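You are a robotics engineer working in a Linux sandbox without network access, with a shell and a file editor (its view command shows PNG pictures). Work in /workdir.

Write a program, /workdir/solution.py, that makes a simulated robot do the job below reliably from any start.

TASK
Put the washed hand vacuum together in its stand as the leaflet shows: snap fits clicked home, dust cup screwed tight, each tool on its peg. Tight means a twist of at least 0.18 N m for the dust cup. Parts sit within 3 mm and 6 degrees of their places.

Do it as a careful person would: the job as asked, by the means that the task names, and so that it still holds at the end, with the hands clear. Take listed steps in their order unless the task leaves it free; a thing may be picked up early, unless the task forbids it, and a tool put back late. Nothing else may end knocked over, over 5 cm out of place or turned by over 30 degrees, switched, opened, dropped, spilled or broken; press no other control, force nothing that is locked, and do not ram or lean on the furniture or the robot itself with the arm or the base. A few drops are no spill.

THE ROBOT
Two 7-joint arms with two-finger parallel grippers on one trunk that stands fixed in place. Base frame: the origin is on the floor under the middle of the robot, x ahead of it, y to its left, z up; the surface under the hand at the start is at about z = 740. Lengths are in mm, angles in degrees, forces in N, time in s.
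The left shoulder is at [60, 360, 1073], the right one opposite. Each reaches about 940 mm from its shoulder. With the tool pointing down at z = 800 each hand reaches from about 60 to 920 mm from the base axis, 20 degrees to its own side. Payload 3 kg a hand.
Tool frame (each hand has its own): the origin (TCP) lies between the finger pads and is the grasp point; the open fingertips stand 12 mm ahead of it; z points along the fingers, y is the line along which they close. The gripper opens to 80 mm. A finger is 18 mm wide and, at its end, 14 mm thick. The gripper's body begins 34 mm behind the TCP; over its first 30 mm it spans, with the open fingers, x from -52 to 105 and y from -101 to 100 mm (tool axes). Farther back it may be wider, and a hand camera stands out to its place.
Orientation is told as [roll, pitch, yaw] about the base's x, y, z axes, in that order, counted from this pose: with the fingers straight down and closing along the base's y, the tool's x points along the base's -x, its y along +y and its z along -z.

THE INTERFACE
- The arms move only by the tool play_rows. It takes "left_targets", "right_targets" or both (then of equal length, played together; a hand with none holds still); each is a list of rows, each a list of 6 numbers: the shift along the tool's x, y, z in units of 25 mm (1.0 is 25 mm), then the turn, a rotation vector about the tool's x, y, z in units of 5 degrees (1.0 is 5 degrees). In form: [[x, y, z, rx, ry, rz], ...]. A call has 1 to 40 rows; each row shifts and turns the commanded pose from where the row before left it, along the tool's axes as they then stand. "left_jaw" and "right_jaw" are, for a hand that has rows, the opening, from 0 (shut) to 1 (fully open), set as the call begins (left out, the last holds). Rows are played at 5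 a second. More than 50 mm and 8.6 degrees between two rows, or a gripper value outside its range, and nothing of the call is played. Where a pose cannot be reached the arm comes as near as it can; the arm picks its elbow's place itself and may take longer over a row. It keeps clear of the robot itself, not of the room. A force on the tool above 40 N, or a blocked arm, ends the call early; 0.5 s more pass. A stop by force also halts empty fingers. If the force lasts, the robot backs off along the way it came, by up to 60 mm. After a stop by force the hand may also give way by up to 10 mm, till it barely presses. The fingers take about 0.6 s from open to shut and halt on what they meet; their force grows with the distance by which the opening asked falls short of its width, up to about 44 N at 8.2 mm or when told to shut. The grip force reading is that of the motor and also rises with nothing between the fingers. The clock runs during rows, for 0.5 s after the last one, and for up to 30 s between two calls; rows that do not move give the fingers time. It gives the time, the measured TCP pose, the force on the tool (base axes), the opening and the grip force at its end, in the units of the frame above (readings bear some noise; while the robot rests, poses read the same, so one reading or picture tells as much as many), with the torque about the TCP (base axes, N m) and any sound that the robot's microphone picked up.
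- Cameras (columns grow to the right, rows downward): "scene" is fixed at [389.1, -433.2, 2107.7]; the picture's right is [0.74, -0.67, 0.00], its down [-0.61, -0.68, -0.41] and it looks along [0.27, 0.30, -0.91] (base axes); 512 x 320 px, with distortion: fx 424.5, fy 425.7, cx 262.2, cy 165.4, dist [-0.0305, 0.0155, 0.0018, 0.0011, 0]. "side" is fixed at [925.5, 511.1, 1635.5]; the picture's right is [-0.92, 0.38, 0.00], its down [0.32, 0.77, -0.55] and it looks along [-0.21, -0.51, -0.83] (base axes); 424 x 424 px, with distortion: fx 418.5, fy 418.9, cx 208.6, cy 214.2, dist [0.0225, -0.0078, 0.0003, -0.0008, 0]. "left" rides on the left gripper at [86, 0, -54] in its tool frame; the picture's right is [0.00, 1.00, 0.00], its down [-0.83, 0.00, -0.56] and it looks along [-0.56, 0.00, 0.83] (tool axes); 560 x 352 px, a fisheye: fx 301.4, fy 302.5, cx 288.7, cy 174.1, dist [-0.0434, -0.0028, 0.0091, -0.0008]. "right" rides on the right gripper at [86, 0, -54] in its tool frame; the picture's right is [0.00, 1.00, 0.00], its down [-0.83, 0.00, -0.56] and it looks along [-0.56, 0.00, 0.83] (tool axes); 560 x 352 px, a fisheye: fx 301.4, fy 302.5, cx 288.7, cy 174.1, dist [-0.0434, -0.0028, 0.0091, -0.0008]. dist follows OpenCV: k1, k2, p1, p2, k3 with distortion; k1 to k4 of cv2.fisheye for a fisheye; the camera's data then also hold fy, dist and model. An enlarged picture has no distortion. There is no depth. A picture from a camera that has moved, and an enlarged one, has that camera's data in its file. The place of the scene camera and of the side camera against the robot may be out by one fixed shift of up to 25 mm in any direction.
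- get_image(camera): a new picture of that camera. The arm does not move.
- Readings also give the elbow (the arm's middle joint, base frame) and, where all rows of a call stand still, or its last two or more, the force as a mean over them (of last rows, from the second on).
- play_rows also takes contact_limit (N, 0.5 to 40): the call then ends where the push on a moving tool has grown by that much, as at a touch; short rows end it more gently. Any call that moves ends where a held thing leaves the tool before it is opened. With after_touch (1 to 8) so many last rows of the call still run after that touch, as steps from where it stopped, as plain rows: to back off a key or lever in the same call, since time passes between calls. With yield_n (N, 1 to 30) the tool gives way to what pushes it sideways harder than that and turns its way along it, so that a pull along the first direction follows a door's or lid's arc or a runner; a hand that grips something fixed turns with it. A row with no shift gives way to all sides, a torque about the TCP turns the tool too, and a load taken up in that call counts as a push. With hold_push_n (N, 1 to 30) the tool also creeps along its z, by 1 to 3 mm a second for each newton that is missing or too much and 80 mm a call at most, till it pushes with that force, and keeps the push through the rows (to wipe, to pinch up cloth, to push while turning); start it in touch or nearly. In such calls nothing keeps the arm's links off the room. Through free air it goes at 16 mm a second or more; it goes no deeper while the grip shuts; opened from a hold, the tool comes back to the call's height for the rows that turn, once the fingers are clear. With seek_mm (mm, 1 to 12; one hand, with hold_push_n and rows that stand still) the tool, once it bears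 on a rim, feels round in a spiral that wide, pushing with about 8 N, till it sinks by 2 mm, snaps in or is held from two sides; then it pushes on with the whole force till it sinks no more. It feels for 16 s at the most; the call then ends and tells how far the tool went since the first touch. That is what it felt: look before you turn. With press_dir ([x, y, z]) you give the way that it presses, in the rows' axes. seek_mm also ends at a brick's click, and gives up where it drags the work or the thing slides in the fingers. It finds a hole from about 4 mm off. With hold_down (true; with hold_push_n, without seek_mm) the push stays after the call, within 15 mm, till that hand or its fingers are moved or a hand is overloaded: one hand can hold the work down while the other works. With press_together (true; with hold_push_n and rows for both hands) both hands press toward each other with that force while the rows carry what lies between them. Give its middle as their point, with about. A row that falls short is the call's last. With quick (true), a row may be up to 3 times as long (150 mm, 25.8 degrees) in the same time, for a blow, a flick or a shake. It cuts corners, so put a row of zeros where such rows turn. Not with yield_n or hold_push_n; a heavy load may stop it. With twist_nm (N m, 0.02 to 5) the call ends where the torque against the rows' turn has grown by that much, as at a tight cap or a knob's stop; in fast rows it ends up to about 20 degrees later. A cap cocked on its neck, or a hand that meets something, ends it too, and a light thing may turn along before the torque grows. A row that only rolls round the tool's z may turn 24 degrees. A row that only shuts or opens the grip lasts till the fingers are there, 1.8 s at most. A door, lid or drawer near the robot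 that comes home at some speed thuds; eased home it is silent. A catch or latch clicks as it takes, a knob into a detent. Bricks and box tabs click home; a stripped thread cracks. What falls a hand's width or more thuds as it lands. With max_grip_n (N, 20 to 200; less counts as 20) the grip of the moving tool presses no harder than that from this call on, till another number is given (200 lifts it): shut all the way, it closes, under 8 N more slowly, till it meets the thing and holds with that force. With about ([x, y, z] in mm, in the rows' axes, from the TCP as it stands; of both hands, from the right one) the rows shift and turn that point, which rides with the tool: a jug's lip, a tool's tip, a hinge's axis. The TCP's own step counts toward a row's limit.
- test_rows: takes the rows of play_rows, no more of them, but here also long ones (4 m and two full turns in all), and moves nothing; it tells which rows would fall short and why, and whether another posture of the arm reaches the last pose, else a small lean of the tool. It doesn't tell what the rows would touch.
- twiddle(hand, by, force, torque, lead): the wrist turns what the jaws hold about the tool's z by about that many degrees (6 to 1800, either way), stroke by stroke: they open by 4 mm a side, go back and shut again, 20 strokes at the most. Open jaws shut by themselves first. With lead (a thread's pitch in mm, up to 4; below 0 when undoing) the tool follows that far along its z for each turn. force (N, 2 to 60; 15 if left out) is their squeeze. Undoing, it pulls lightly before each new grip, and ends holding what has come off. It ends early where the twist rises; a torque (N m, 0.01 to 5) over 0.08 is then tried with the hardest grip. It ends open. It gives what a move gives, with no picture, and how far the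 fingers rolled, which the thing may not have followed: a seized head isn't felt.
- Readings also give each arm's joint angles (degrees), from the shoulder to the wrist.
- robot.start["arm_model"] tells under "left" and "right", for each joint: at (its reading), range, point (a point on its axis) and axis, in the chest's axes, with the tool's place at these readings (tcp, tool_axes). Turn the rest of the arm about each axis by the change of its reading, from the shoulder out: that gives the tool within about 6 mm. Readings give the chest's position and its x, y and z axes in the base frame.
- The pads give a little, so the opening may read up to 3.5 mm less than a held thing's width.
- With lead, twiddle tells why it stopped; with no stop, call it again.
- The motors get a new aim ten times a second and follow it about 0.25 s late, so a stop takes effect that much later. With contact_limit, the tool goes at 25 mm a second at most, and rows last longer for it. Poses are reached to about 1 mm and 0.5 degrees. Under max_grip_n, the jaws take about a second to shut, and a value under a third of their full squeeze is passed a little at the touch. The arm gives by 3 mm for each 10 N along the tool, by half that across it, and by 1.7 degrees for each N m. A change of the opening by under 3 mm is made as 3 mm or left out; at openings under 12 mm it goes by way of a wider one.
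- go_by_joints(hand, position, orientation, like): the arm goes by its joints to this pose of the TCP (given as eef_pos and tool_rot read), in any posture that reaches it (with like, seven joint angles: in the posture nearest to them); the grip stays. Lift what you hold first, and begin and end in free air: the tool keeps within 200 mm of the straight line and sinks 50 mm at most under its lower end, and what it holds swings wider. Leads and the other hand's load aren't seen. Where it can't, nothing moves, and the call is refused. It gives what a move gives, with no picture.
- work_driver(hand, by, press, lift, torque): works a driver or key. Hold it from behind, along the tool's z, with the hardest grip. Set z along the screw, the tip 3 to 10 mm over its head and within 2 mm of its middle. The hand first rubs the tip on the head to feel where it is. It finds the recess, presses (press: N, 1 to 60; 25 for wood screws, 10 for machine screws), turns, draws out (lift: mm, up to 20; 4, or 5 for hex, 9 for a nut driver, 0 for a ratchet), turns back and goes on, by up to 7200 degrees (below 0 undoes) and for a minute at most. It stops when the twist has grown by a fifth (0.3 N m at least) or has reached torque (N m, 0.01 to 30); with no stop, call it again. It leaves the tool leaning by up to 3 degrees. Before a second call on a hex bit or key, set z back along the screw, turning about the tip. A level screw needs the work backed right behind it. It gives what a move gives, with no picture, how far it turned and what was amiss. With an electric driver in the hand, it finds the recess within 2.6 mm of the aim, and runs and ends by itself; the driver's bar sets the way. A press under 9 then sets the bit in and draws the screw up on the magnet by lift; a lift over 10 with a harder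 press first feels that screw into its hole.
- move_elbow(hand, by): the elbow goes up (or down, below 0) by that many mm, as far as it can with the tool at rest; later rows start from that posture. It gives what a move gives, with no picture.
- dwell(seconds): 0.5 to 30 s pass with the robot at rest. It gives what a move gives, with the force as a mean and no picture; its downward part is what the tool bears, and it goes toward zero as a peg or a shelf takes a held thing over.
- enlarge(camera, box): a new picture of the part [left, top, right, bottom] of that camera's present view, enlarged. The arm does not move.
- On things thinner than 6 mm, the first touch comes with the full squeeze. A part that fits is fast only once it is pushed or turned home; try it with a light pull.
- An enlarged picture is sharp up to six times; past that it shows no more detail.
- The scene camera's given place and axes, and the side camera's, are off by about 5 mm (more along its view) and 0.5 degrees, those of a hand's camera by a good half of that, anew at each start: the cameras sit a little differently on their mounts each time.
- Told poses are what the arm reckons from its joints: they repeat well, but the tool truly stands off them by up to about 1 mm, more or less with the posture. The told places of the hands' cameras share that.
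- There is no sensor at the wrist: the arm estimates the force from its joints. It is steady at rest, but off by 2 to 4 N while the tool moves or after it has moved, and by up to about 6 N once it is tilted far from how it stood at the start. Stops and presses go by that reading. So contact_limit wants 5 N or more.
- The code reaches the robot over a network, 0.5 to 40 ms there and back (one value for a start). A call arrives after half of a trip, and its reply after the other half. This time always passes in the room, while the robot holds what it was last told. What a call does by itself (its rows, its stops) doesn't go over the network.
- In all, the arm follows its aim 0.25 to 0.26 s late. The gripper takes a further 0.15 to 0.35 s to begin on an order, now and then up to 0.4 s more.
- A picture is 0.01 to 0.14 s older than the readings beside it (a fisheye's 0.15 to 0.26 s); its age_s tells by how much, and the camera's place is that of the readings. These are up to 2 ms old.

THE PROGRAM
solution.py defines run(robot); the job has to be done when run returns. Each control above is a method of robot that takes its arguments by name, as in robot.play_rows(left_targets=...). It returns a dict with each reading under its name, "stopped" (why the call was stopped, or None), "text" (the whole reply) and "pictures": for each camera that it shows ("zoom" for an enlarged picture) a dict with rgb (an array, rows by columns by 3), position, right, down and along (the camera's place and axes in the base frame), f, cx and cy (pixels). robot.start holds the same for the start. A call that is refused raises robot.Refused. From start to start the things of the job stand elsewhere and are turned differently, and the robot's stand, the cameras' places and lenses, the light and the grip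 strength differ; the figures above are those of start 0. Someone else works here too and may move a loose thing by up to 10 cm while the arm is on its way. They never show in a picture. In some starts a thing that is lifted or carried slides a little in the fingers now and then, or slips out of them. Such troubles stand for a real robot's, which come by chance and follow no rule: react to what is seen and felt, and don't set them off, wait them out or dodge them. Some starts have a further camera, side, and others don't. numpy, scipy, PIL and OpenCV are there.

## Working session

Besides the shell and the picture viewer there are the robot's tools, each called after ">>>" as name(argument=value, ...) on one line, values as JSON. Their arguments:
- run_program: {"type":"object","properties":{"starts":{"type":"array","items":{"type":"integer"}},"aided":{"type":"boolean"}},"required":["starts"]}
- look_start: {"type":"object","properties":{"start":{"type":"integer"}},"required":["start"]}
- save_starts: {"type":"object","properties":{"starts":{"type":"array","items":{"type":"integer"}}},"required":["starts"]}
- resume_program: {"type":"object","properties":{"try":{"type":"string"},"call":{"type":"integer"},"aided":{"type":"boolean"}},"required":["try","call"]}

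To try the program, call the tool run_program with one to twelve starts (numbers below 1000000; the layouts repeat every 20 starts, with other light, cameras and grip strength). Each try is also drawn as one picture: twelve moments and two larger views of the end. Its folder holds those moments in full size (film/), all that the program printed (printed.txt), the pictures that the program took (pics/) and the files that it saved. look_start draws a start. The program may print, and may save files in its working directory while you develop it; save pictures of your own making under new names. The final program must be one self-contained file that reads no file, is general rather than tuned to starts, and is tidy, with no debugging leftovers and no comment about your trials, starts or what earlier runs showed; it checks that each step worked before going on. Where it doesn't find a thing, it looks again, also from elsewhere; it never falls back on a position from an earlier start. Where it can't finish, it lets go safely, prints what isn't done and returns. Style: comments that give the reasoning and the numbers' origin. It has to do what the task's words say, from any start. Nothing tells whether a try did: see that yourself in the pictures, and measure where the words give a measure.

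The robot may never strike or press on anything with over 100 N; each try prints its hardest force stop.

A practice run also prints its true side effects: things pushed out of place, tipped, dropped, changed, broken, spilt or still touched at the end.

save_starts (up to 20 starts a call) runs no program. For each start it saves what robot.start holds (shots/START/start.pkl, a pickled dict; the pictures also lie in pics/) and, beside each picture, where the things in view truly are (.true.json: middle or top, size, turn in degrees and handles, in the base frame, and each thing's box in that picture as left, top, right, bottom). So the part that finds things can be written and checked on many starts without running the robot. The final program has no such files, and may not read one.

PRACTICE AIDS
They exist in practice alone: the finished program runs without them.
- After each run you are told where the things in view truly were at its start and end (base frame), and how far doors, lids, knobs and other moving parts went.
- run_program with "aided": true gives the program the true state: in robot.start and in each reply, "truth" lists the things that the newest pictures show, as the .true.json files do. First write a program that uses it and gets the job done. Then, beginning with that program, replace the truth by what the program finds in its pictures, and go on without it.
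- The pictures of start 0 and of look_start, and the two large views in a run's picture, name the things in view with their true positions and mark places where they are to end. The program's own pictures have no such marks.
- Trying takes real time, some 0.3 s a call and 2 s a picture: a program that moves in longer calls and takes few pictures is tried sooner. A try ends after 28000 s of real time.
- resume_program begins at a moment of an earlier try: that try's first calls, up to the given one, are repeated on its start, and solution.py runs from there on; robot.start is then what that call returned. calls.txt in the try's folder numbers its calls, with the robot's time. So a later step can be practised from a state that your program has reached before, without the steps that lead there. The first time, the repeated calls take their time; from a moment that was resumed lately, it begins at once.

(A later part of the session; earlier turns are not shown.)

```bash
cd /workdir && cat > dev/ringlog.py <<'E'
import sys,re
L=open(sys.argv[1]).read().split('\n'); i=next(k for k,l in enumerate(L) if 'CHAOS drop ring' in l) if any('CHAOS drop ring' in l for l in L) else 0
pin=[]; intake=False; last=None
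for l in L[i:]:
    if l.startswith('>> install filter'): break
    if l.startswith('>> take'): intake=True
    if intake and ' n4 ' in l and ' w ' in l:
        w,f=l.split(' w ')[1].split()[:2]
        if not pin or pin[-1][0]!='@': pass
        if float(w)<52: pin.append(w+'/'+f); last=l[:l.index(' Tz')]
        continue
    if l.startswith(('>> take','>> shove','>> put_down','>> insert','!! TROUBLE in take','!! TROUBLE in shove','!! TROUBLE in insert','##')) or 'map ring' in l or (intake and ' ring share' in l):
        if pin: print('     pinch',len(pin),' '.join(pin[-12:]),'|',last); pin=[]
        if ' ring share' in l and float(l.split('share ')[1][:4])<0.4: continue
        print(re.sub(r' moved.*deg','',l)[:150])
    if l.startswith(('!!','>> insert')): intake=False
E
for s in 2007 2013 2016 2018; do echo "== $s"; python dev/ringlog.py runs/050_start$s/log.txt; done
```

```text
== 2007
## CHAOS drop ring [675.2, 63.5, 959.2]
   map ring [675.0, 59.0, 774.7] 154 [-0.0, 0.0, 1.7]
>> shove ring cpu 104
   map ring [673.3, 53.2, 762.9] 0 [-0.7, 0.2, 0.9]
>> take ring cost 5.7 rise 130 72 grasp [-0.21, 0.0, 16.69, 0.5, 0.0, -0.87] cpu 145
   fit 41 ring share 0.87 at [672.8, 53.0, 762.4] tilt 0.2 | truth [674.0, 53.0, 762.0] 0 err [-1.2, 0.0, 0.4]
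   fit 42 ring share 0.89 at [672.6, 52.8, 762.5] tilt 0.3 | truth [674.0, 53.0, 762.0] 0 err [-1.4, -0.2, 0.5]
   fit 43 ring share 0.88 at [672.7, 53.0, 762.4] tilt 0.3 | truth [674.0, 53.0, 762.0] 0 err [-1.3, -0.0, 0.4]
     pinch 8 49.0/0.1 49.0/0.1 48.0/0.0 48.0/0.1 48.0/0.0 48.0/0.0 48.0/0.1 47.3/0.8 | 331 play r n4 [672.3, 52.7, 777.1] [0.0, -30.0, 45.1] F [-0.8, -0.1, 2.1]
!! TROUBLE in take the ring isn't in the fingers as it should be
   map ring [674.7, 55.1, 762.6] 0 [-0.3, -0.9, 0.6]
>> shove ring cpu 188
!! TROUBLE in shove no hand can get at the ring
   map ring [676.1, 55.6, 762.7] 0 [1.1, -0.4, 0.7]
>> shove ring cpu 225
!! TROUBLE in shove no hand can get at the ring
== 2013
## CHAOS drop ring [728.2, 100.2, 959.4]
   map ring [726.5, 309.9, 770.6] 90 [0.5, -0.1, -0.4]
>> take ring cost 4.9 rise 130 72 grasp [-2.82, 0.0, 16.78, 0.64, 0.0, -0.77] cpu 94
   fit 47 ring share 0.90 at [724.5, 310.5, 770.6] tilt 89.3 | truth [726.0, 310.0, 771.0] 90 err [-1.5, 0.5, -0.4]
   fit 48 ring share 0.92 at [724.9, 310.0, 770.6] tilt 89.3 | truth [726.0, 310.0, 771.0] 90 err [-1.1, -0.0, -0.4]
   fit 49 ring share 0.80 at [724.7, 310.4, 770.6] tilt 89.1 | truth [726.0, 310.0, 771.0] 90 err [-1.3, 0.4, -0.4]
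     pinch 8 49.0/0.0 49.0/0.0 47.9/0.1 47.9/0.1 47.9/0.0 47.9/0.1 47.9/0.0 47.1/0.4 | 334 play l n4 [723.9, 324.4, 773.8] [-5.2, 48.9, 86.9] F [1.8, 0.5, 0.1]
!! TROUBLE in take the ring isn't in the fingers as it should be
   map ring [727.4, 309.8, 770.6] 90 [0.4, -0.2, 0.6]
>> take ring cost 5.6 rise 130 72 grasp [-2.82, 0.0, 16.78, 0.64, 0.0, -0.77] cpu 115
   fit 58 ring share 0.90 at [725.5, 310.8, 770.4] tilt 89.3 | truth [727.0, 310.0, 770.0] 90 err [-1.5, 0.8, 0.4]
   fit 59 ring share 0.93 at [725.6, 310.3, 770.4] tilt 89.7 | truth [727.0, 310.0, 770.0] 90 err [-1.4, 0.3, 0.4]
   fit 60 ring share 0.84 at [725.5, 310.7, 770.3] tilt 89.1 | truth [727.0, 310.0, 770.0] 90 err [-1.5, 0.7, 0.3]
     pinch 25 46.1/0.0 46.1/0.1 46.1/0.0 46.1/0.1 45.1/0.1 45.1/0.1 45.1/0.1 45.1/0.0 45.1/0.1 44.0/0.1 44.0/0.1 44.0/0.1 | 462 play l n4 [725.7, 324.9, 773.4] [-4.8, 48.9, 86.0] F [1.6, 1.0, 1.5]
!! TROUBLE in take the jaws find no light grip
   map ring [728.0, 281.5, 748.3] 0 [-0.0, -0.5, 0.3]
>> take ring cost 3.9 rise 130 72 grasp [0.0, 0.0, 13.8, 0.0, 0.0, -1.0] cpu 128
   fit 62 ring share 0.76 at [728.3, 283.4, 748.6] tilt 0.1 | truth [728.0, 282.0, 748.0] 180 err [0.3, 1.4, 0.6]
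   fit 63 ring share 0.75 at [728.0, 283.0, 748.9] tilt 0.2 | truth [728.0, 282.0, 748.0] 180 err [0.0, 1.0, 0.9]
   fit 64 ring share 0.72 at [728.1, 283.3, 748.9] tilt 0.3 | truth [728.0, 282.0, 748.0] 180 err [0.1, 1.3, 0.9]
     pinch 8 49.0/0.1 49.0/0.0 47.9/0.2 47.9/0.1 47.9/0.1 47.9/0.1 47.9/0.1 47.3/0.4 | 551 play l n4 [728.7, 283.3, 760.4] [-0.2, 0.0, -15.0] F [-0.6, 0.3, 1.0]
!! TROUBLE in take the ring isn't in the fingers as it should be
== 2016
## CHAOS drop ring [672.8, 86.0, 960.2]
   map ring [668.3, 41.5, 764.5] 179 [0.3, -1.5, 2.5]
>> take ring cost 3.6 rise 130 72 grasp [-4.78, 0.0, 15.18, -0.17, 0.0, -0.98] cpu 114
   fit 46 ring share 0.78 at [668.3, 42.8, 763.7] tilt 0.9 | truth [668.0, 43.0, 762.0] 180 err [0.3, -0.2, 1.7]
   fit 47 ring share 0.75 at [668.0, 43.0, 763.7] tilt 0.9 | truth [668.0, 43.0, 762.0] 180 err [0.0, -0.0, 1.7]
   fit 48 ring share 0.75 at [668.2, 42.8, 763.6] tilt 0.9 | truth [668.0, 43.0, 762.0] 180 err [0.2, -0.2, 1.6]
     pinch 7 49.1/0.1 48.3/0.0 48.3/0.0 48.3/0.1 48.3/0.1 48.3/0.0 47.3/0.5 | 328 play l n4 [665.9, 47.1, 776.5] [0.4, 9.0, -58.8] F [0.0, 0.5, 0.4]
!! TROUBLE in take the ring isn't in the fingers as it should be
   map ring [668.8, 43.0, 764.4] 179 [0.8, 0.0, 2.4]
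>> take ring cost 4.2 rise 130 72 grasp [2.35, 0.0, 16.15, 0.34, 0.0, -0.94] cpu 145
   fit 57 ring share 0.77 at [667.9, 42.4, 763.8] tilt 1.1 | truth [668.0, 43.0, 762.0] 180 err [-0.1, -0.6, 1.8]
   fit 58 ring share 0.75 at [668.0, 42.3, 762.9] tilt 0.8 | truth [668.0, 43.0, 762.0] 180 err [-0.0, -0.7, 0.9]
   fit 59 ring share 0.76 at [667.7, 42.9, 762.4] tilt 0.3 | truth [668.0, 43.0, 762.0] 180 err [-0.3, -0.1, 0.4]
     pinch 8 49.0/0.1 49.0/0.0 47.9/0.1 47.9/0.0 47.9/0.0 47.9/0.1 47.9/0.0 47.3/1.0 | 417 play r n4 [666.8, 45.3, 776.6] [0.2, -19.7, 110.4] F [1.6, 0.2, -1.1]
!! TROUBLE in take the ring isn't in the fingers as it should be
   map ring [667.7, 45.7, 766.5] 2 [-1.3, 0.7, 4.5]
>> take ring cost 4.1 rise 130 72 grasp [-2.35, 0.0, 16.15, -0.34, 0.0, -0.94] cpu 174
   fit 68 ring share 0.78 at [669.3, 45.2, 765.6] tilt 1.4 | truth [669.0, 45.0, 762.0] 180 err [0.3, 0.2, 3.6]
   fit 69 ring share 0.76 at [668.9, 45.4, 764.8] tilt 1.3 | truth [669.0, 45.0, 762.0] 180 err [-0.1, 0.4, 2.8]
   fit 70 ring share 0.73 at [669.3, 45.1, 764.4] tilt 1.2 | truth [669.0, 45.0, 762.0] 180 err [0.3, 0.1, 2.4]
     pinch 25 46.1/0.0 46.1/0.2 46.1/0.1 46.1/0.0 45.1/0.0 45.1/0.0 45.1/0.0 45.1/0.1 45.1/0.1 44.0/0.1 44.0/0.1 44.0/0.0 | 544 play l n4 [668.1, 46.9, 778.4] [-0.9, 21.1, -54.8] F [1.3, 0.5, 0.9]
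!! TROUBLE in take the jaws find no light grip
== 2018
## CHAOS drop ring [761.6, 29.5, 960.0]
   map ring [760.3, 30.4, 776.7] 146 [-0.7, 0.4, 0.7]
>> shove ring cpu 159
   map ring [765.6, 27.6, 773.0] 158 [0.6, -0.4, 2.0]
>> take ring cost 6.2 rise 130 72 grasp [0.21, 0.0, 16.69, -0.5, 0.0, -0.87] cpu 204
   fit 57 ring share 0.86 at [766.7, 26.6, 771.8] tilt 21.6 | truth [765.0, 28.0, 771.0] 22 err [1.7, -1.4, 0.8]
   fit 58 ring share 0.85 at [766.9, 26.8, 771.8] tilt 21.3 | truth [765.0, 28.0, 771.0] 22 err [1.9, -1.2, 0.8]
   fit 59 ring share 0.84 at [766.8, 26.7, 771.7] tilt 21.3 | truth [765.0, 28.0, 771.0] 22 err [1.8, -1.3, 0.7]
     pinch 25 46.1/0.0 46.1/0.0 46.1/0.0 46.1/0.0 45.2/0.1 45.2/0.1 45.2/0.0 45.2/0.0 45.2/0.1 44.1/0.0 44.1/0.1 44.1/0.0 | 496 play r n4 [768.2, 21.5, 785.1] [-19.6, 43.9, -98.7] F [0.5, -3.4, -2.5]
!! TROUBLE in take the jaws find no light grip
   map ring [762.7, 22.7, 764.8] 0 [-0.3, -1.3, 2.8]
>> shove ring cpu 248
   map ring [771.4, 18.2, 759.1] 171 [2.4, 0.2, -2.9]
>> shove ring cpu 307
!! TROUBLE in shove no hand can get at the ring
   map ring [769.8, 17.6, 758.1] 172 [0.8, -0.4, -3.9]
>> shove ring cpu 346
!! TROUBLE in shove no hand can get at the ring
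```

```bash
cd /workdir; ls; wc -l src/*; cat build.sh; ls runs | tail -12
```

```text
build.sh
dev
ev.sh
last.sh
lg.sh
m2.py
mont.py
pics
runs
shots
solution.py
src
start0
v
    16 src/00_head.py
    82 src/10_geometry.py
   157 src/20_solids.py
    70 src/25_catalogue.py
    32 src/26_parts.py
    57 src/27_hand.py
   229 src/30_views.py
   146 src/35_finder.py
    72 src/40_kinematics.py
   159 src/50_arm.py
   196 src/60_bench.py
   332 src/70_planner.py
   565 src/80_job.py
  2113 total
#!/bin/bash
cd /workdir
python - "$@" <<'P'
import glob,sys
parts=[open(f).read().strip('\n') for f in sorted(glob.glob('src/[0-9]*.py'))]
s=parts[0]+'\n'+'\n\n\n'.join(parts[1:])+'\n'
for extra in sys.argv[1:]: s+=open('dev/%s.py'%extra).read()
compile(s,'solution.py','exec'); open('solution.py','w').write(s)
P
046_start1006
047_start1006
048_start1006
049_start1000
050_start2000
050_start2003
050_start2006
050_start2007
050_start2010
050_start2013
050_start2016
050_start2018
```

```bash
cd /workdir; cat src/80_job.py
```

```text
# ======================================================================================
# The job
# ======================================================================================

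# Tool poses (x, y outward, yaw) for looking over the table from above the leaflet and the finished
# vacuum. Each spot shows from several sides. The second round is for things that the first one misses.
SURVEYS = (((700, 450, -90), (720, 180, -90), (640, 100, 0), (720, 30, 90), (700, 250, 90), (580, 350, 0)),
           ((560, 540, 0), (760, 560, -45), (780, 300, -20), (770, 90, 30), (520, 20, 45), (500, 240, 0), (520, 420, 90)))
SURVEY_Z = 1020
PARKING = (420, 420, 1060)

TRIES = 7               # fresh starts that each part gets
GRIP = 30               # N: pads at this force carry about 40 N of push, more than any snap fit wants
PRESS = 32              # N: snap fits want up to 25, and the robot stops itself at 40
STIFFNESS = np.array([6.7, 6.7, 1.7])       # N per mm that the aim lies beyond a blocked tool
TIGHT = 0.45            # N m: the 0.18 asked for, with room for the reading's 0.1 of noise
# Where to aim next when a part lands on a rim: mm toward the camera, which is the less sure direction, and across.
# The steps are as wide as the narrowest chamfer.
SEARCH = 1.2 * np.array([(0, 0), (1, 0), (-1, 0), (0, 1), (0, -1), (2, 0), (-2, 0), (1.5, 1.5), (-1.5, 1.5), (1.5, -1.5), (-1.5, -1.5)])


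class Job:
    def __init__(self, robot):
        self.link = Link(robot)
        self.arms = [Arm(self.link, side) for side in ("left", "right")]
        self.bench = Bench()
        self.planner = Planner(self.bench, self.arms)
        self.carrying = None        # the move that is under way
        self.tamped = set()         # the parts that have been pressed with the fingertips since they were put on
        self.tight = False

    # ---- getting about ----

    def travel(self, arm, goal, posture=None):
        if posture is None:
            (posture,), (cost,) = postures_for(arm.chain, goal[None], np.vstack([SEEDS, arm.joints]))
            if cost == np.inf:
                raise Trouble(f"out of the {arm.side} arm's reach")
        way = self.planner.path(arm, goal, posture)
        # The robot finds its own way within a hop, so the hops are kept short.
        stops = [joints for a, b in zip(way, way[1:])
                 for joints in np.linspace(a, b, math.ceil(np.abs((b - a) / (30, 30, 30, 30, 45, 45, 70)).max()) + 1)[1:]]
        for joints in stops[:-1]:
            arm.hop(arm.chain.forward(joints[None])[0][0], joints)
        arm.hop(goal, posture)
        arm.play([Arm.STILL] * 3)       # a picture is a quarter of a second old

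    def park(self, arm):
        goal = shift(np.array(PARKING) * (1, arm.outward, 1)) @ DOWN
        if apart(arm.T, goal)[0] > 20:
            self.travel(arm, goal)

    def give_way_to(self, arm):
        self.park(next(other for other in self.arms if other is not arm))

    def withdraw(self, arm):
        """Lifts the hand, wherever it is, till it is clear of everything."""
        balls = placed(arm.balls(), np.array([raised(arm.T, rise) for rise in Planner.RISES]))
        free = (self.bench.clearance(balls) > 12) & ((balls[..., 2] - balls[..., 3]).min(1) > OVERHEAD)
        if not free[0]:
            arm.step(0, 0, Planner.RISES[free.argmax() if free.any() else -1], contact_limit=2 * TOUCH)

    # ---- looking ----

    def survey(self):
        """Maps the table. Parts that are still where the map has them aren't searched for again."""
        bench, views = self.bench, []
        for poses in SURVEYS:
            for arm in self.arms:
                self.give_way_to(arm)
                arm.jaws(80)        # open fingers hide the least
                for x, y, yaw in poses:
                    self.travel(arm, shift(x, y * arm.outward, SURVEY_Z) @ turn(Z, yaw * arm.outward) @ DOWN)
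                    views.append(arm.look())
            if not bench.find_supports(views):
                continue
            bench.calibrate(views, (6, 4, 2.5, 1.5))
            bench.forget_moved(views)
            self.search(bench.missing(), views)
            if bench.begun and poses is SURVEYS[0]:
                if bench.due() in bench.missing():      # it may have got onto its seat, where no search of the table finds it
                    bench.things[bench.due()] = Thing(bench.due(), bench.seat(bench.due()))
                    self.secure(bench.due())
                self.search(self.check_seated(bench.suspects), views)
                bench.suspects.clear()
            if not bench.missing():
                return
        if "stand" not in bench.things:
            raise Trouble("the stand isn't to be seen")

    def search(self, names, views):
        """Finds these parts in the views. Doubtful finds get a close look, and the next best is tried if they fail it."""
        bench = self.bench
        for _ in range(3):
            doubtful = bench.find_parts(names, views)
            bench.calibrate(views, (2.5, 1.5, 1))
            bench.settle()
            for thing in sorted((bench.things[name] for name in doubtful), key=lambda thing: thing.centre[1]):
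                try:
                    # Chance edges can pass for a lying part from one side, but hardly from two.
                    for _ in range(1 if thing.axis[2] > 0.99 else 2):
                        self.confirm(thing, self.go_and_see(thing).look(thing.skin))
                except Trouble:
                    bench.refute(thing)
            names = [name for name in doubtful if name not in bench.things]
            if not names:
                return

    def go_and_see(self, thing, end_on=False):
        """Brings a hand to where its camera sees the thing well, and gives that arm."""
        arm, goal, posture = self.planner.viewpoint(thing, end_on)
        self.bench.used_eyes.append((thing.name, apply(goal, CAMERA)))
        self.give_way_to(arm)
        self.travel(arm, goal, posture)
        return arm

    def check_ends(self, name):
        """A round body fits its picture end for end, too. A close look onto one end tells which way it points."""
        thing = self.bench.things[name]
        ways = [copy.copy(thing), thing.end_for_end()]
        view = self.go_and_see(thing, end_on=True).look(np.concatenate([way.skin for way in ways]))
        shares = [refit(way, [view], resting_slack(way, 1), self.bench.others(thing)) for way in ways]
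        thing.T = ways[np.argmax(shares)].T
        self.confirm(thing, view)
        if name == "filter" and wrong_end(thing, view, self.bench.others(thing)):
            thing.T = thing.end_for_end().T

    def check_seated(self, names):
        """Looks whether these parts are still in their places. Gives those that are gone from there."""
        bench = self.bench
        names = [name for name in bench.seated if name in names]
        for name in names:
            bench.seated.remove(name)
            self.secure(name)
            if name not in bench.seated:
                print(f"The {name} isn't in its place any more.")
        return [name for name in names if name not in bench.things]

    def confirm(self, thing, view):
        """Makes sure that a close view shows a resting thing about where the map has it, and puts the map right."""
        bench, seen = self.bench, copy.copy(thing)
        share = refit(seen, [view], resting_slack(thing, 1), bench.others(thing))
        if thing.name not in bench.seated:      # nothing else can have taken the place of a seated part
            share *= plausible(seen, view, bench.others(thing))
        if share < SEEN[thing.name]:
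            bench.refute(thing)
            raise Trouble(f"the {thing.name} isn't where it was")
        thing.T = seen.T

    def sight_load(self, arm, view):
        """Finds how the part lies in the fingers: it can shift along the pads and swivel between them."""
        axes, pads, guesses = arm.T[:3, :3], apply(arm.T, PAD * Z), []
        for slide, swivel in itertools.product((0, 10), (0, -20, 20)):
            load = arm.load
            load.T = shift(0, 0, -slide) @ about(turn(axes[:, 1], swivel), pads) @ load.T
            guesses.append((refit(load, [view], (1, 0.3, 1, 0.5, 2.5, 0.5), self.bench.others(load), axes), load.T))
            if guesses[0][0] > SEEN[arm.held]:       # it is about where it was
                break
        share, T = max(guesses, key=lambda guess: guess[0])
        if share < SEEN[load.name]:
            if arm.opening < arm.held_width - 4 or arm.reading("grip_force") < 0.25:      # nothing is between the pads
                arm.held = None
            raise Trouble(f"the {load.name} isn't in the fingers as it should be")
        arm.grip = inverse(arm.T) @ T

    def sight_seat(self, name, view, load=()):
        """Finds what the part goes onto, if the view shows it."""
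        bench = self.bench
        receiver = bench.things[PARTS[name].onto]
        before, others = receiver.T, [*bench.others(receiver), *load]
        if len(visible_edges(receiver, view, others)) < 40:
            return
        share = refit(receiver, [view], (1, 1, 0.3, 0.01, 0.01, 0.01 if receiver.shape.round else 0.2), others)
        moved = apply(receiver.T @ inverse(before), bench.seat(name)[:3, 3]) - bench.seat(name)[:3, 3]
        if share < SEEN[receiver.name] or np.linalg.norm(moved) > 8:
            receiver.T = before
            bench.refute(receiver)
            raise Trouble(f"the {receiver.name} isn't where it was")
        for other in ["stand", *bench.seated]:
            if bench.things[other] is not receiver:
                bench.things[other].T = shift(moved) @ bench.things[other].T

    def mouth(self, name):
        """Points round the top of what the part goes onto."""
        seat = self.bench.seat(name)
        return apply(seat, np.array(list(itertools.product((-26, 26), (-26, 26), (PARTS[name].travel, PARTS[name].travel - 20)))))

    # ---- taking and leaving ----

    def come_down(self, arm, thing, grasp, station, opening, rises=None):
        """Brings the open hand down over a part, aiming by two pictures on the way."""
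        thing.T = station.part
        arm.jaws(opening)
        self.travel(arm, raised(thing.T @ grasp.T, station.rise), station.posture)
        views = []
        for rise in rises or (station.rise, 32):
            arm.reach(raised(thing.T @ grasp.T, rise), contact_limit=TOUCH)
            views.append(arm.look(thing.skin))
            self.confirm(thing, views[-1])
        refit(thing, views, resting_slack(thing, 1), self.bench.others(thing))

    def pinch_lightly(self, arm, width, least, most):
        """Grips a soft part with a force between these two, so that it stays about round.

        The jaws miss the opening asked by up to 1 mm and push with 5.4 N for each mm, and they make no
        small changes. So they open and shut again until the force is right.
        """
        ask = width - 0.4
        for tries in range(25):
            arm.jaws(ask, max_grip_n=200)
            force, dent = arm.reading("grip_force"), width - arm.opening
            if force <= least:
                ask -= 0.2 + 0.3 * max(-dent, 0)
            elif force >= most or dent > 1.5 + tries / 5:
                ask += np.clip((force - (least + most) / 2) / 8, 0.2, 0.5)
            else:
                return
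            arm.jaws(width + 5)
        raise Trouble("the jaws find no light grip")

    def take(self, move):
        name, arm, grasp, thing = move.name, move.arm, move.grasp, self.bench.things[move.name]
        self.give_way_to(arm)
        self.come_down(arm, thing, grasp, move.source, grasp.width + 10)
        self.planner.failed.append(grasp)       # till the part is let go as planned
        arm.reach(thing.T @ grasp.T, pace=5, contact_limit=TOUCH)
        if name == "ring":
            self.pinch_lightly(arm, grasp.width, 0.35, 1.5)
        elif name == "foam":
            self.pinch_lightly(arm, grasp.width - 1.5, 0.6, 2.8)
        else:
            arm.jaws(0, max_grip_n=GRIP)
        if abs(arm.opening - grasp.width) > 4.5:
            raise Trouble(f"the fingers closed to {arm.opening:.0f} mm on the {name}")
        arm.held, arm.held_width, arm.grip = name, arm.opening, inverse(grasp.T)
        self.carrying = move._replace(source=move.source._replace(part=thing.T))
        self.bench.picked_up(name)
        self.tamped.discard(name)
        if name == "cup":
            self.tight, self.bench.screwed = False, 0.0
        arm.reach(raised(thing.T @ grasp.T, 14), pace=2)
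        arm.reach(raised(thing.T @ grasp.T, move.source.rise))
        self.sight_load(arm, arm.look(arm.load.skin))

    def let_go(self, arm, rise):
        load = Thing(arm.held, arm.load.T)
        arm.jaws(self.carrying.grasp.width + 7)
        self.bench.things[load.name], arm.held, self.carrying = load, None, None
        arm.reach(raised(arm.aim, rise), contact_limit=2 * TOUCH)

    def put_down(self, arm, station):
        """Leaves the held part on a free place."""
        def tool(rise):
            return raised(station.part, rise) @ inverse(arm.grip)

        name = arm.held
        self.travel(arm, tool(station.rise), station.posture)
        try:
            self.sight_load(arm, arm.look(arm.load.skin))
        except Trouble as trouble:      # if it is still there, it is set down by feel and not dropped
            print(trouble)
        if not arm.line(tool(25), contact_limit=TOUCH):
            arm.line(tool(-0.5), pace=2, contact_limit=TOUCH)
        self.let_go(arm, station.rise)
        self.bench.things[name].T = station.part

    def latched(self, name):
        """Whether all snap fits up to this part have been heard to click, and none to pop open since."""
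        due = sum(PARTS[other].snaps for other in {name, *self.bench.seated})
        return self.link.sounds.count("snap") - self.link.sounds.count("pop") >= due

    def press(self, arm, name, idle, force, depth):
        """Pushes straight down, up to that force, by `depth` at most or till the awaited click; then eases off."""
        start, aim, awaited = arm.T[:3, 3], arm.aim, not self.latched(name)
        for _ in range(16):
            load, moved = arm.force - idle, arm.T[:3, 3] - start
            if load[2] > force - 1 or -moved[2] > depth or awaited and self.latched(name):
                break
            # Under load the arm also gives sideways; that would tip the work, so it is steered back.
            if arm.step(*0.7 * (load / STIFFNESS - moved)[:2], -min(2.5, (force - load[2]) / STIFFNESS[2])):
                break
        arm.line(raised(aim, arm.T[2, 3] - aim[2, 3]))

    def insert(self, arm, station):
        """Lowers the held part into its place and presses it home."""
        name = arm.held
        part = PARTS[name]

        def tool(rise, aside=(0, 0)):
            seat = self.bench.seat(name)
            return shift(*aside, rise) @ pose(station.part[:3, :3], seat[:3, 3]) @ inverse(arm.grip)

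        def look():
            view = arm.look(np.concatenate([arm.load.skin, self.mouth(name)]))
            self.sight_load(arm, view)
            self.sight_seat(name, view, [arm.load])

        def lower(rise, aside):
            """Goes down to that height over the seat, or till the part bears on something. Gives the height reached."""
            for _ in range(3):
                stopped = arm.line(tool(rise, aside), pace=1.5, contact_limit=TOUCH)
                if not stopped or "left the tool" not in stopped:
                    break
            if name in SOFT and rise > 0:       # these slide in the fingers before the arm feels a rim
                self.sight_load(arm, arm.look(arm.load.skin))
            return arm.load.T[2, 3] - self.bench.seat(name)[2, 3]

        end = RING_DROP if name == "ring" else 0
        self.travel(arm, tool(end + station.rise), station.posture)
        # A hand that leans far has the seat under its camera's chin; it stands back for the first look.
        back = -50 * arm.T[:2, 2] * (arm.T[2, 0] > 0.5)
        arm.reach(tool(end + station.rise, back))
        look()
        arm.reach(tool(end + station.rise))
        toward = unit((apply(arm.T, CAMERA) - arm.load.centre) * (1, 1, 0))
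        for aside in SEARCH @ np.array([toward, np.cross(Z, toward)])[:, :2]:
            arm.reach(tool(part.travel + 6), contact_limit=TOUCH)
            look()
            arm.reach(tool(part.travel + 3, aside), contact_limit=TOUCH)
            idle = arm.force
            gap = lower(max(part.snug - 6, end), aside)
            if gap < part.snug - 3:
                break
            arm.step(0, 0, part.travel + 5 - gap, pace=3)
        else:
            raise Trouble(f"the {name} doesn't go in")
        # From here the part is guided. If it binds, the hand gives way to it; drawn out, it would take the others along.
        for _ in range(3):
            if gap > end + 2:
                self.ease(arm, idle)
                gap = lower(end - 0.5, (arm.aim[:2, 3] - tool(0)[:2, 3]))
        if part.snaps and not self.latched(name):
            self.press(arm, name, idle, PRESS, gap + 6)
        self.let_go(arm, station.rise)

    def tamp(self, name):
        """Presses a part home with the fingertips. Those for the ring and the foam straddle what these are on."""
        thing, opening = self.bench.things[name], dict(ring=42, foam=27).get(name, 0)
        grasp = Grasp(0, shift(0, 0, thing.shape.height) @ DOWN @ shift(0, 0, -12), opening)
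        upright = raised(self.bench.seat(name), max(thing.centre[2] - thing.shape.middle[2] - self.bench.seat(name)[2, 3], 0))
        choices = self.planner.stations(name, Planner.alike(name, upright), grasp, opening, 28, skip=(name, PARTS[name].onto))
        if not choices:
            raise Trouble(f"no hand can press on the {name}")
        arm, station = min(choices.items(), key=lambda item: item[1].cost)
        self.give_way_to(arm)
        arm.jaws(opening, max_grip_n=200)
        self.travel(arm, raised(station.part @ grasp.T, station.rise), station.posture)
        arm.reach(raised(station.part @ grasp.T, 8), contact_limit=TOUCH)
        idle, home = arm.force, self.bench.seat(name)[2, 3] + thing.shape.height + 12
        arm.step(0, 0, home - 1 - arm.T[2, 3], pace=1.5, contact_limit=TOUCH)
        hard = PARTS[name].snaps or name not in SOFT and not self.latched(name)
        self.press(arm, name, idle, PRESS + 3 if hard else TOUCH, arm.T[2, 3] - home + 3)
        arm.reach(raised(arm.aim, station.rise))
        arm.jaws(40)
        self.tamped.add(name)
        return arm

    def sight_on_seat(self, arm, name):
        """Looks for a part at its seat and on the way there. Gives the pose that the picture shows, or None."""
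        bench, part = self.bench, PARTS[name]
        seat, others = bench.seat(name), bench.others(bench.things[name])
        view = arm.look(np.concatenate([Thing(name, seat).skin, Thing(name, raised(seat, part.snug)).skin, self.mouth(name)]))
        guesses = []
        for rise in np.linspace(0, part.snug, part.snug // 10 + 1):       # it may have stuck on the way
            guess = Thing(name, raised(seat, rise))
            share = refit(guess, [view], (0.3, 0.3, 1.5, 1.5, 1.5, 0.01 if guess.shape.round else 2), others)
            guesses.append((share * plausible(guess, view, others) - 0.05 * (rise > 0), guess.T))
        share, T = max(guesses, key=lambda guess: guess[0])
        return T if share > SEEN[name] else None

    def sits_home(self, name, T):
        """The task allows 3 mm and 6 degrees.

        A part that is right down is held centred and upright by what it is on, closer than a picture
        could tell. So it is the height that counts, and for a flat nozzle the heading.
        """
        off = inverse(self.bench.seat(name)) @ T
        return (math.hypot(*off[:2, 3]) < 4 and angle(off[:3, 2], Z) < 8 and abs(off[2, 3]) < 2.5
                and (SHAPES[name].round or abs(heading(off[:3, 0])) < 5))

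    def secure(self, name, arm=None):
        """Checks a part that should be on its seat, and presses it home if need be.

        The first look is from where the given hand stands. Nothing is concluded against the part
        without a second look from elsewhere. The map gets the pose that the pictures show, or none.
        """
        bench, thing, home = self.bench, self.bench.things[name], False
        for tamps in range(3):
            shown = None
            for second in (False, True):
                T = self.sight_on_seat(arm if arm and not second else self.go_and_see(thing), name)
                shown = shown if T is None else T
                if T is not None and self.sits_home(name, T):
                    break
            if shown is None:
                break
            thing.T = shown
            # A tamp is harder than any snap fit wants, so after one the picture is proof enough.
            home = self.sits_home(name, shown) and (self.latched(name) or not PARTS[name].snaps or name in self.tamped)
            if home or tamps == 2:
                break
            arm = self.tamp(name)
        # A part that has clicked home or is screwed tight is never taken up again: the whole vacuum would come along.
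        if not home and (self.latched(name) if PARTS[name].snaps else name == "cup" and self.tight):
            print(f"The {name} is fast, though the pictures don't show it in its place.")
            thing.T, home = bench.seat(name), True
        if home:
            thing.T = pose(bench.seat(name)[:3, :3], (*thing.centre[:2], bench.seat(name)[2, 3]))
            bench.seated.append(name)
        elif shown is None:
            del bench.things[name]

    def shove(self, name):
        """Slides a part that no fingers can get round into the open, and finds it anew."""
        arm, station, way = self.planner.shove(name)
        self.give_way_to(arm)
        arm.jaws(0)
        self.travel(arm, raised(station.part @ DOWN, station.rise), station.posture)
        arm.reach(station.part @ DOWN, pace=5, contact_limit=TOUCH)
        self.bench.lost[name] = self.bench.things.pop(name).centre + way
        arm.step(way, pace=4, contact_limit=TOUCH)
        arm.step(-4 * unit(way))
        self.withdraw(arm)
        self.survey()

    def install(self, name):
        """Brings a part home. That may take several moves: a neighbour set aside, a second grip."""
        bench = self.bench
        for _ in range(7):
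            if name not in bench.things:
                raise Trouble(f"the {name} isn't to be seen")
            if name not in SOFT and (name == "filter" or name in bench.lost or bench.things[name].axis[2] < 0.9):
                self.check_ends(name)
            move = self.planner.first_move(name)
            if move:
                self.take(move)
                (self.insert if move.to_seat else self.put_down)(move.arm, move.target)
                self.planner.failed.pop()
                if move.to_seat:
                    self.secure(name, move.arm)
            else:
                self.shove(name)
            if name in bench.seated:
                return
        raise Trouble(f"the {name} won't go home")

    # ---- the dust cup's thread ----

    def ease(self, arm, idle):
        """Moves a gripping hand sideways till it hardly pushes on the work."""
        load = (arm.force - idle) * (1, 1, 0)
        if np.linalg.norm(load) > 2.5:
            arm.step(load / STIFFNESS)

    def screw_cup(self):
        """One hand holds the motor, which would turn along in the stand; the other turns the cup."""
        bench = self.bench
        (holder, hold, holding), (turner, twist, turning) = self.planner.screwing()
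        motor, cup = bench.things["motor"], bench.things["cup"]
        self.park(turner)
        self.come_down(holder, motor, hold, holding, hold.width + 12, (24, 0))      # from higher up, the cup hides it
        holder.reach(motor.T @ hold.T, pace=5, contact_limit=TOUCH)
        holder_idle = holder.force
        holder.jaws(0, max_grip_n=20)       # slips at about 0.65 N m, so the thread can't be stripped
        if abs(holder.opening - hold.width) > 3.5:
            raise Trouble("the hand missed the motor")
        self.ease(holder, holder_idle)
        self.come_down(turner, cup, twist, turning, twist.width + 8)
        start = cup.T @ twist.T

        def torques():
            return np.array([turner.reading("torque")[2], -holder.reading("torque")[2]])

        def roll(degrees, **limits):
            before = turner.aim
            stopped = turner.line(before @ turn(Z, degrees) @ shift(0, 0, CUP_THREAD * degrees / 360), turn_pace=3, **limits)
            bench.screwed += apart(before, turner.aim)[1]
            return stopped

        while not self.tight:
            if bench.screwed > 720:
                raise Trouble("the cup's thread doesn't take")
            turner.reach(start, pace=5, turn_pace=8, contact_limit=TOUCH if turner.T[2, 3] > start[2, 3] + 5 else None)
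            idle, slack = turner.force, torques()
            turner.jaws(0, max_grip_n=GRIP)
            if abs(turner.opening - twist.width) > 3.5:
                raise Trouble("the hand missed the cup")
            self.ease(turner, idle)
            turner.step(0, 0, -3)        # 5 N, so that the thread catches
            for _ in range(2):
                stopped = roll(STROKE / 2, twist_nm=0.3)
                self.ease(turner, idle)
                # The twist grows by 0.13 N m a degree once the cup is down on the ring.
                for _ in range(8 if stopped or np.mean(torques() - slack) > 0.2 else 0):
                    if np.mean(torques() - slack) > TIGHT:
                        self.tight = True
                        break
                    roll(1.5)
                if self.tight:
                    break
            turner.jaws(twist.width + 8)
            turner.aim = turner.T
        cup.T = bench.seat("cup")
        turner.reach(raised(turner.aim, turning.rise), contact_limit=2 * TOUCH)
        self.park(turner)
        holder.jaws(hold.width + 12)
        holder.reach(raised(holder.aim, holding.rise), contact_limit=2 * TOUCH)
        if not self.latched("cup"):       # a sideways push has unlatched the motor
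            self.tamp("cup")

    # ---- the whole ----

    def recover(self):
        """Frees both hands after trouble, the upper one first."""
        move = self.carrying
        if move:
            self.bench.lost[move.name] = move.arm.T[:3, 3]
        for arm in sorted(self.arms, key=lambda arm: -arm.T[2, 3]):
            try:
                # A held part goes back where it came from, unless it is so far on that it would pull the others off.
                if arm.held and apart(arm.load.T, self.bench.seat(arm.held))[0] > PARTS[arm.held].snug - 3:
                    self.withdraw(arm)
                    self.put_down(arm, move.source)
                    del self.bench.lost[move.name]
            except Exception as trouble:
                print(trouble)
            try:
                arm.held = None
                arm.jaws(min(arm.opening + 10, 80))
                self.withdraw(arm)
                self.park(arm)
            except Trouble as trouble:
                print(trouble)
        self.carrying = None

    def undone(self):
        return [f"the {name} isn't in its place" for name in PARTS if name not in self.bench.seated] \
            + ["the cup isn't screwed tight"] * (not self.tight)

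    def work(self):
        self.survey()
        for name in PARTS:
            if name not in self.bench.seated:
                self.install(name)
            if name == "cup" and not self.tight:
                self.screw_cup()
        self.check_seated(["cone", *PEG_X])
        for arm in self.arms:
            self.park(arm)
        if self.undone():
            raise Trouble("something has come off again")


def run(robot):
    job, setbacks = Job(robot), Counter()
    while max(setbacks.values(), default=0) < TRIES:
        try:
            job.work()
            print("The vacuum is put together.")
            return
        except Exception as trouble:        # whatever it was, the hands must not be left in the work
            print(trouble)
            setbacks[job.bench.due()] += 1
            job.recover()
    print("Not done:", "; ".join(job.undone()))
```

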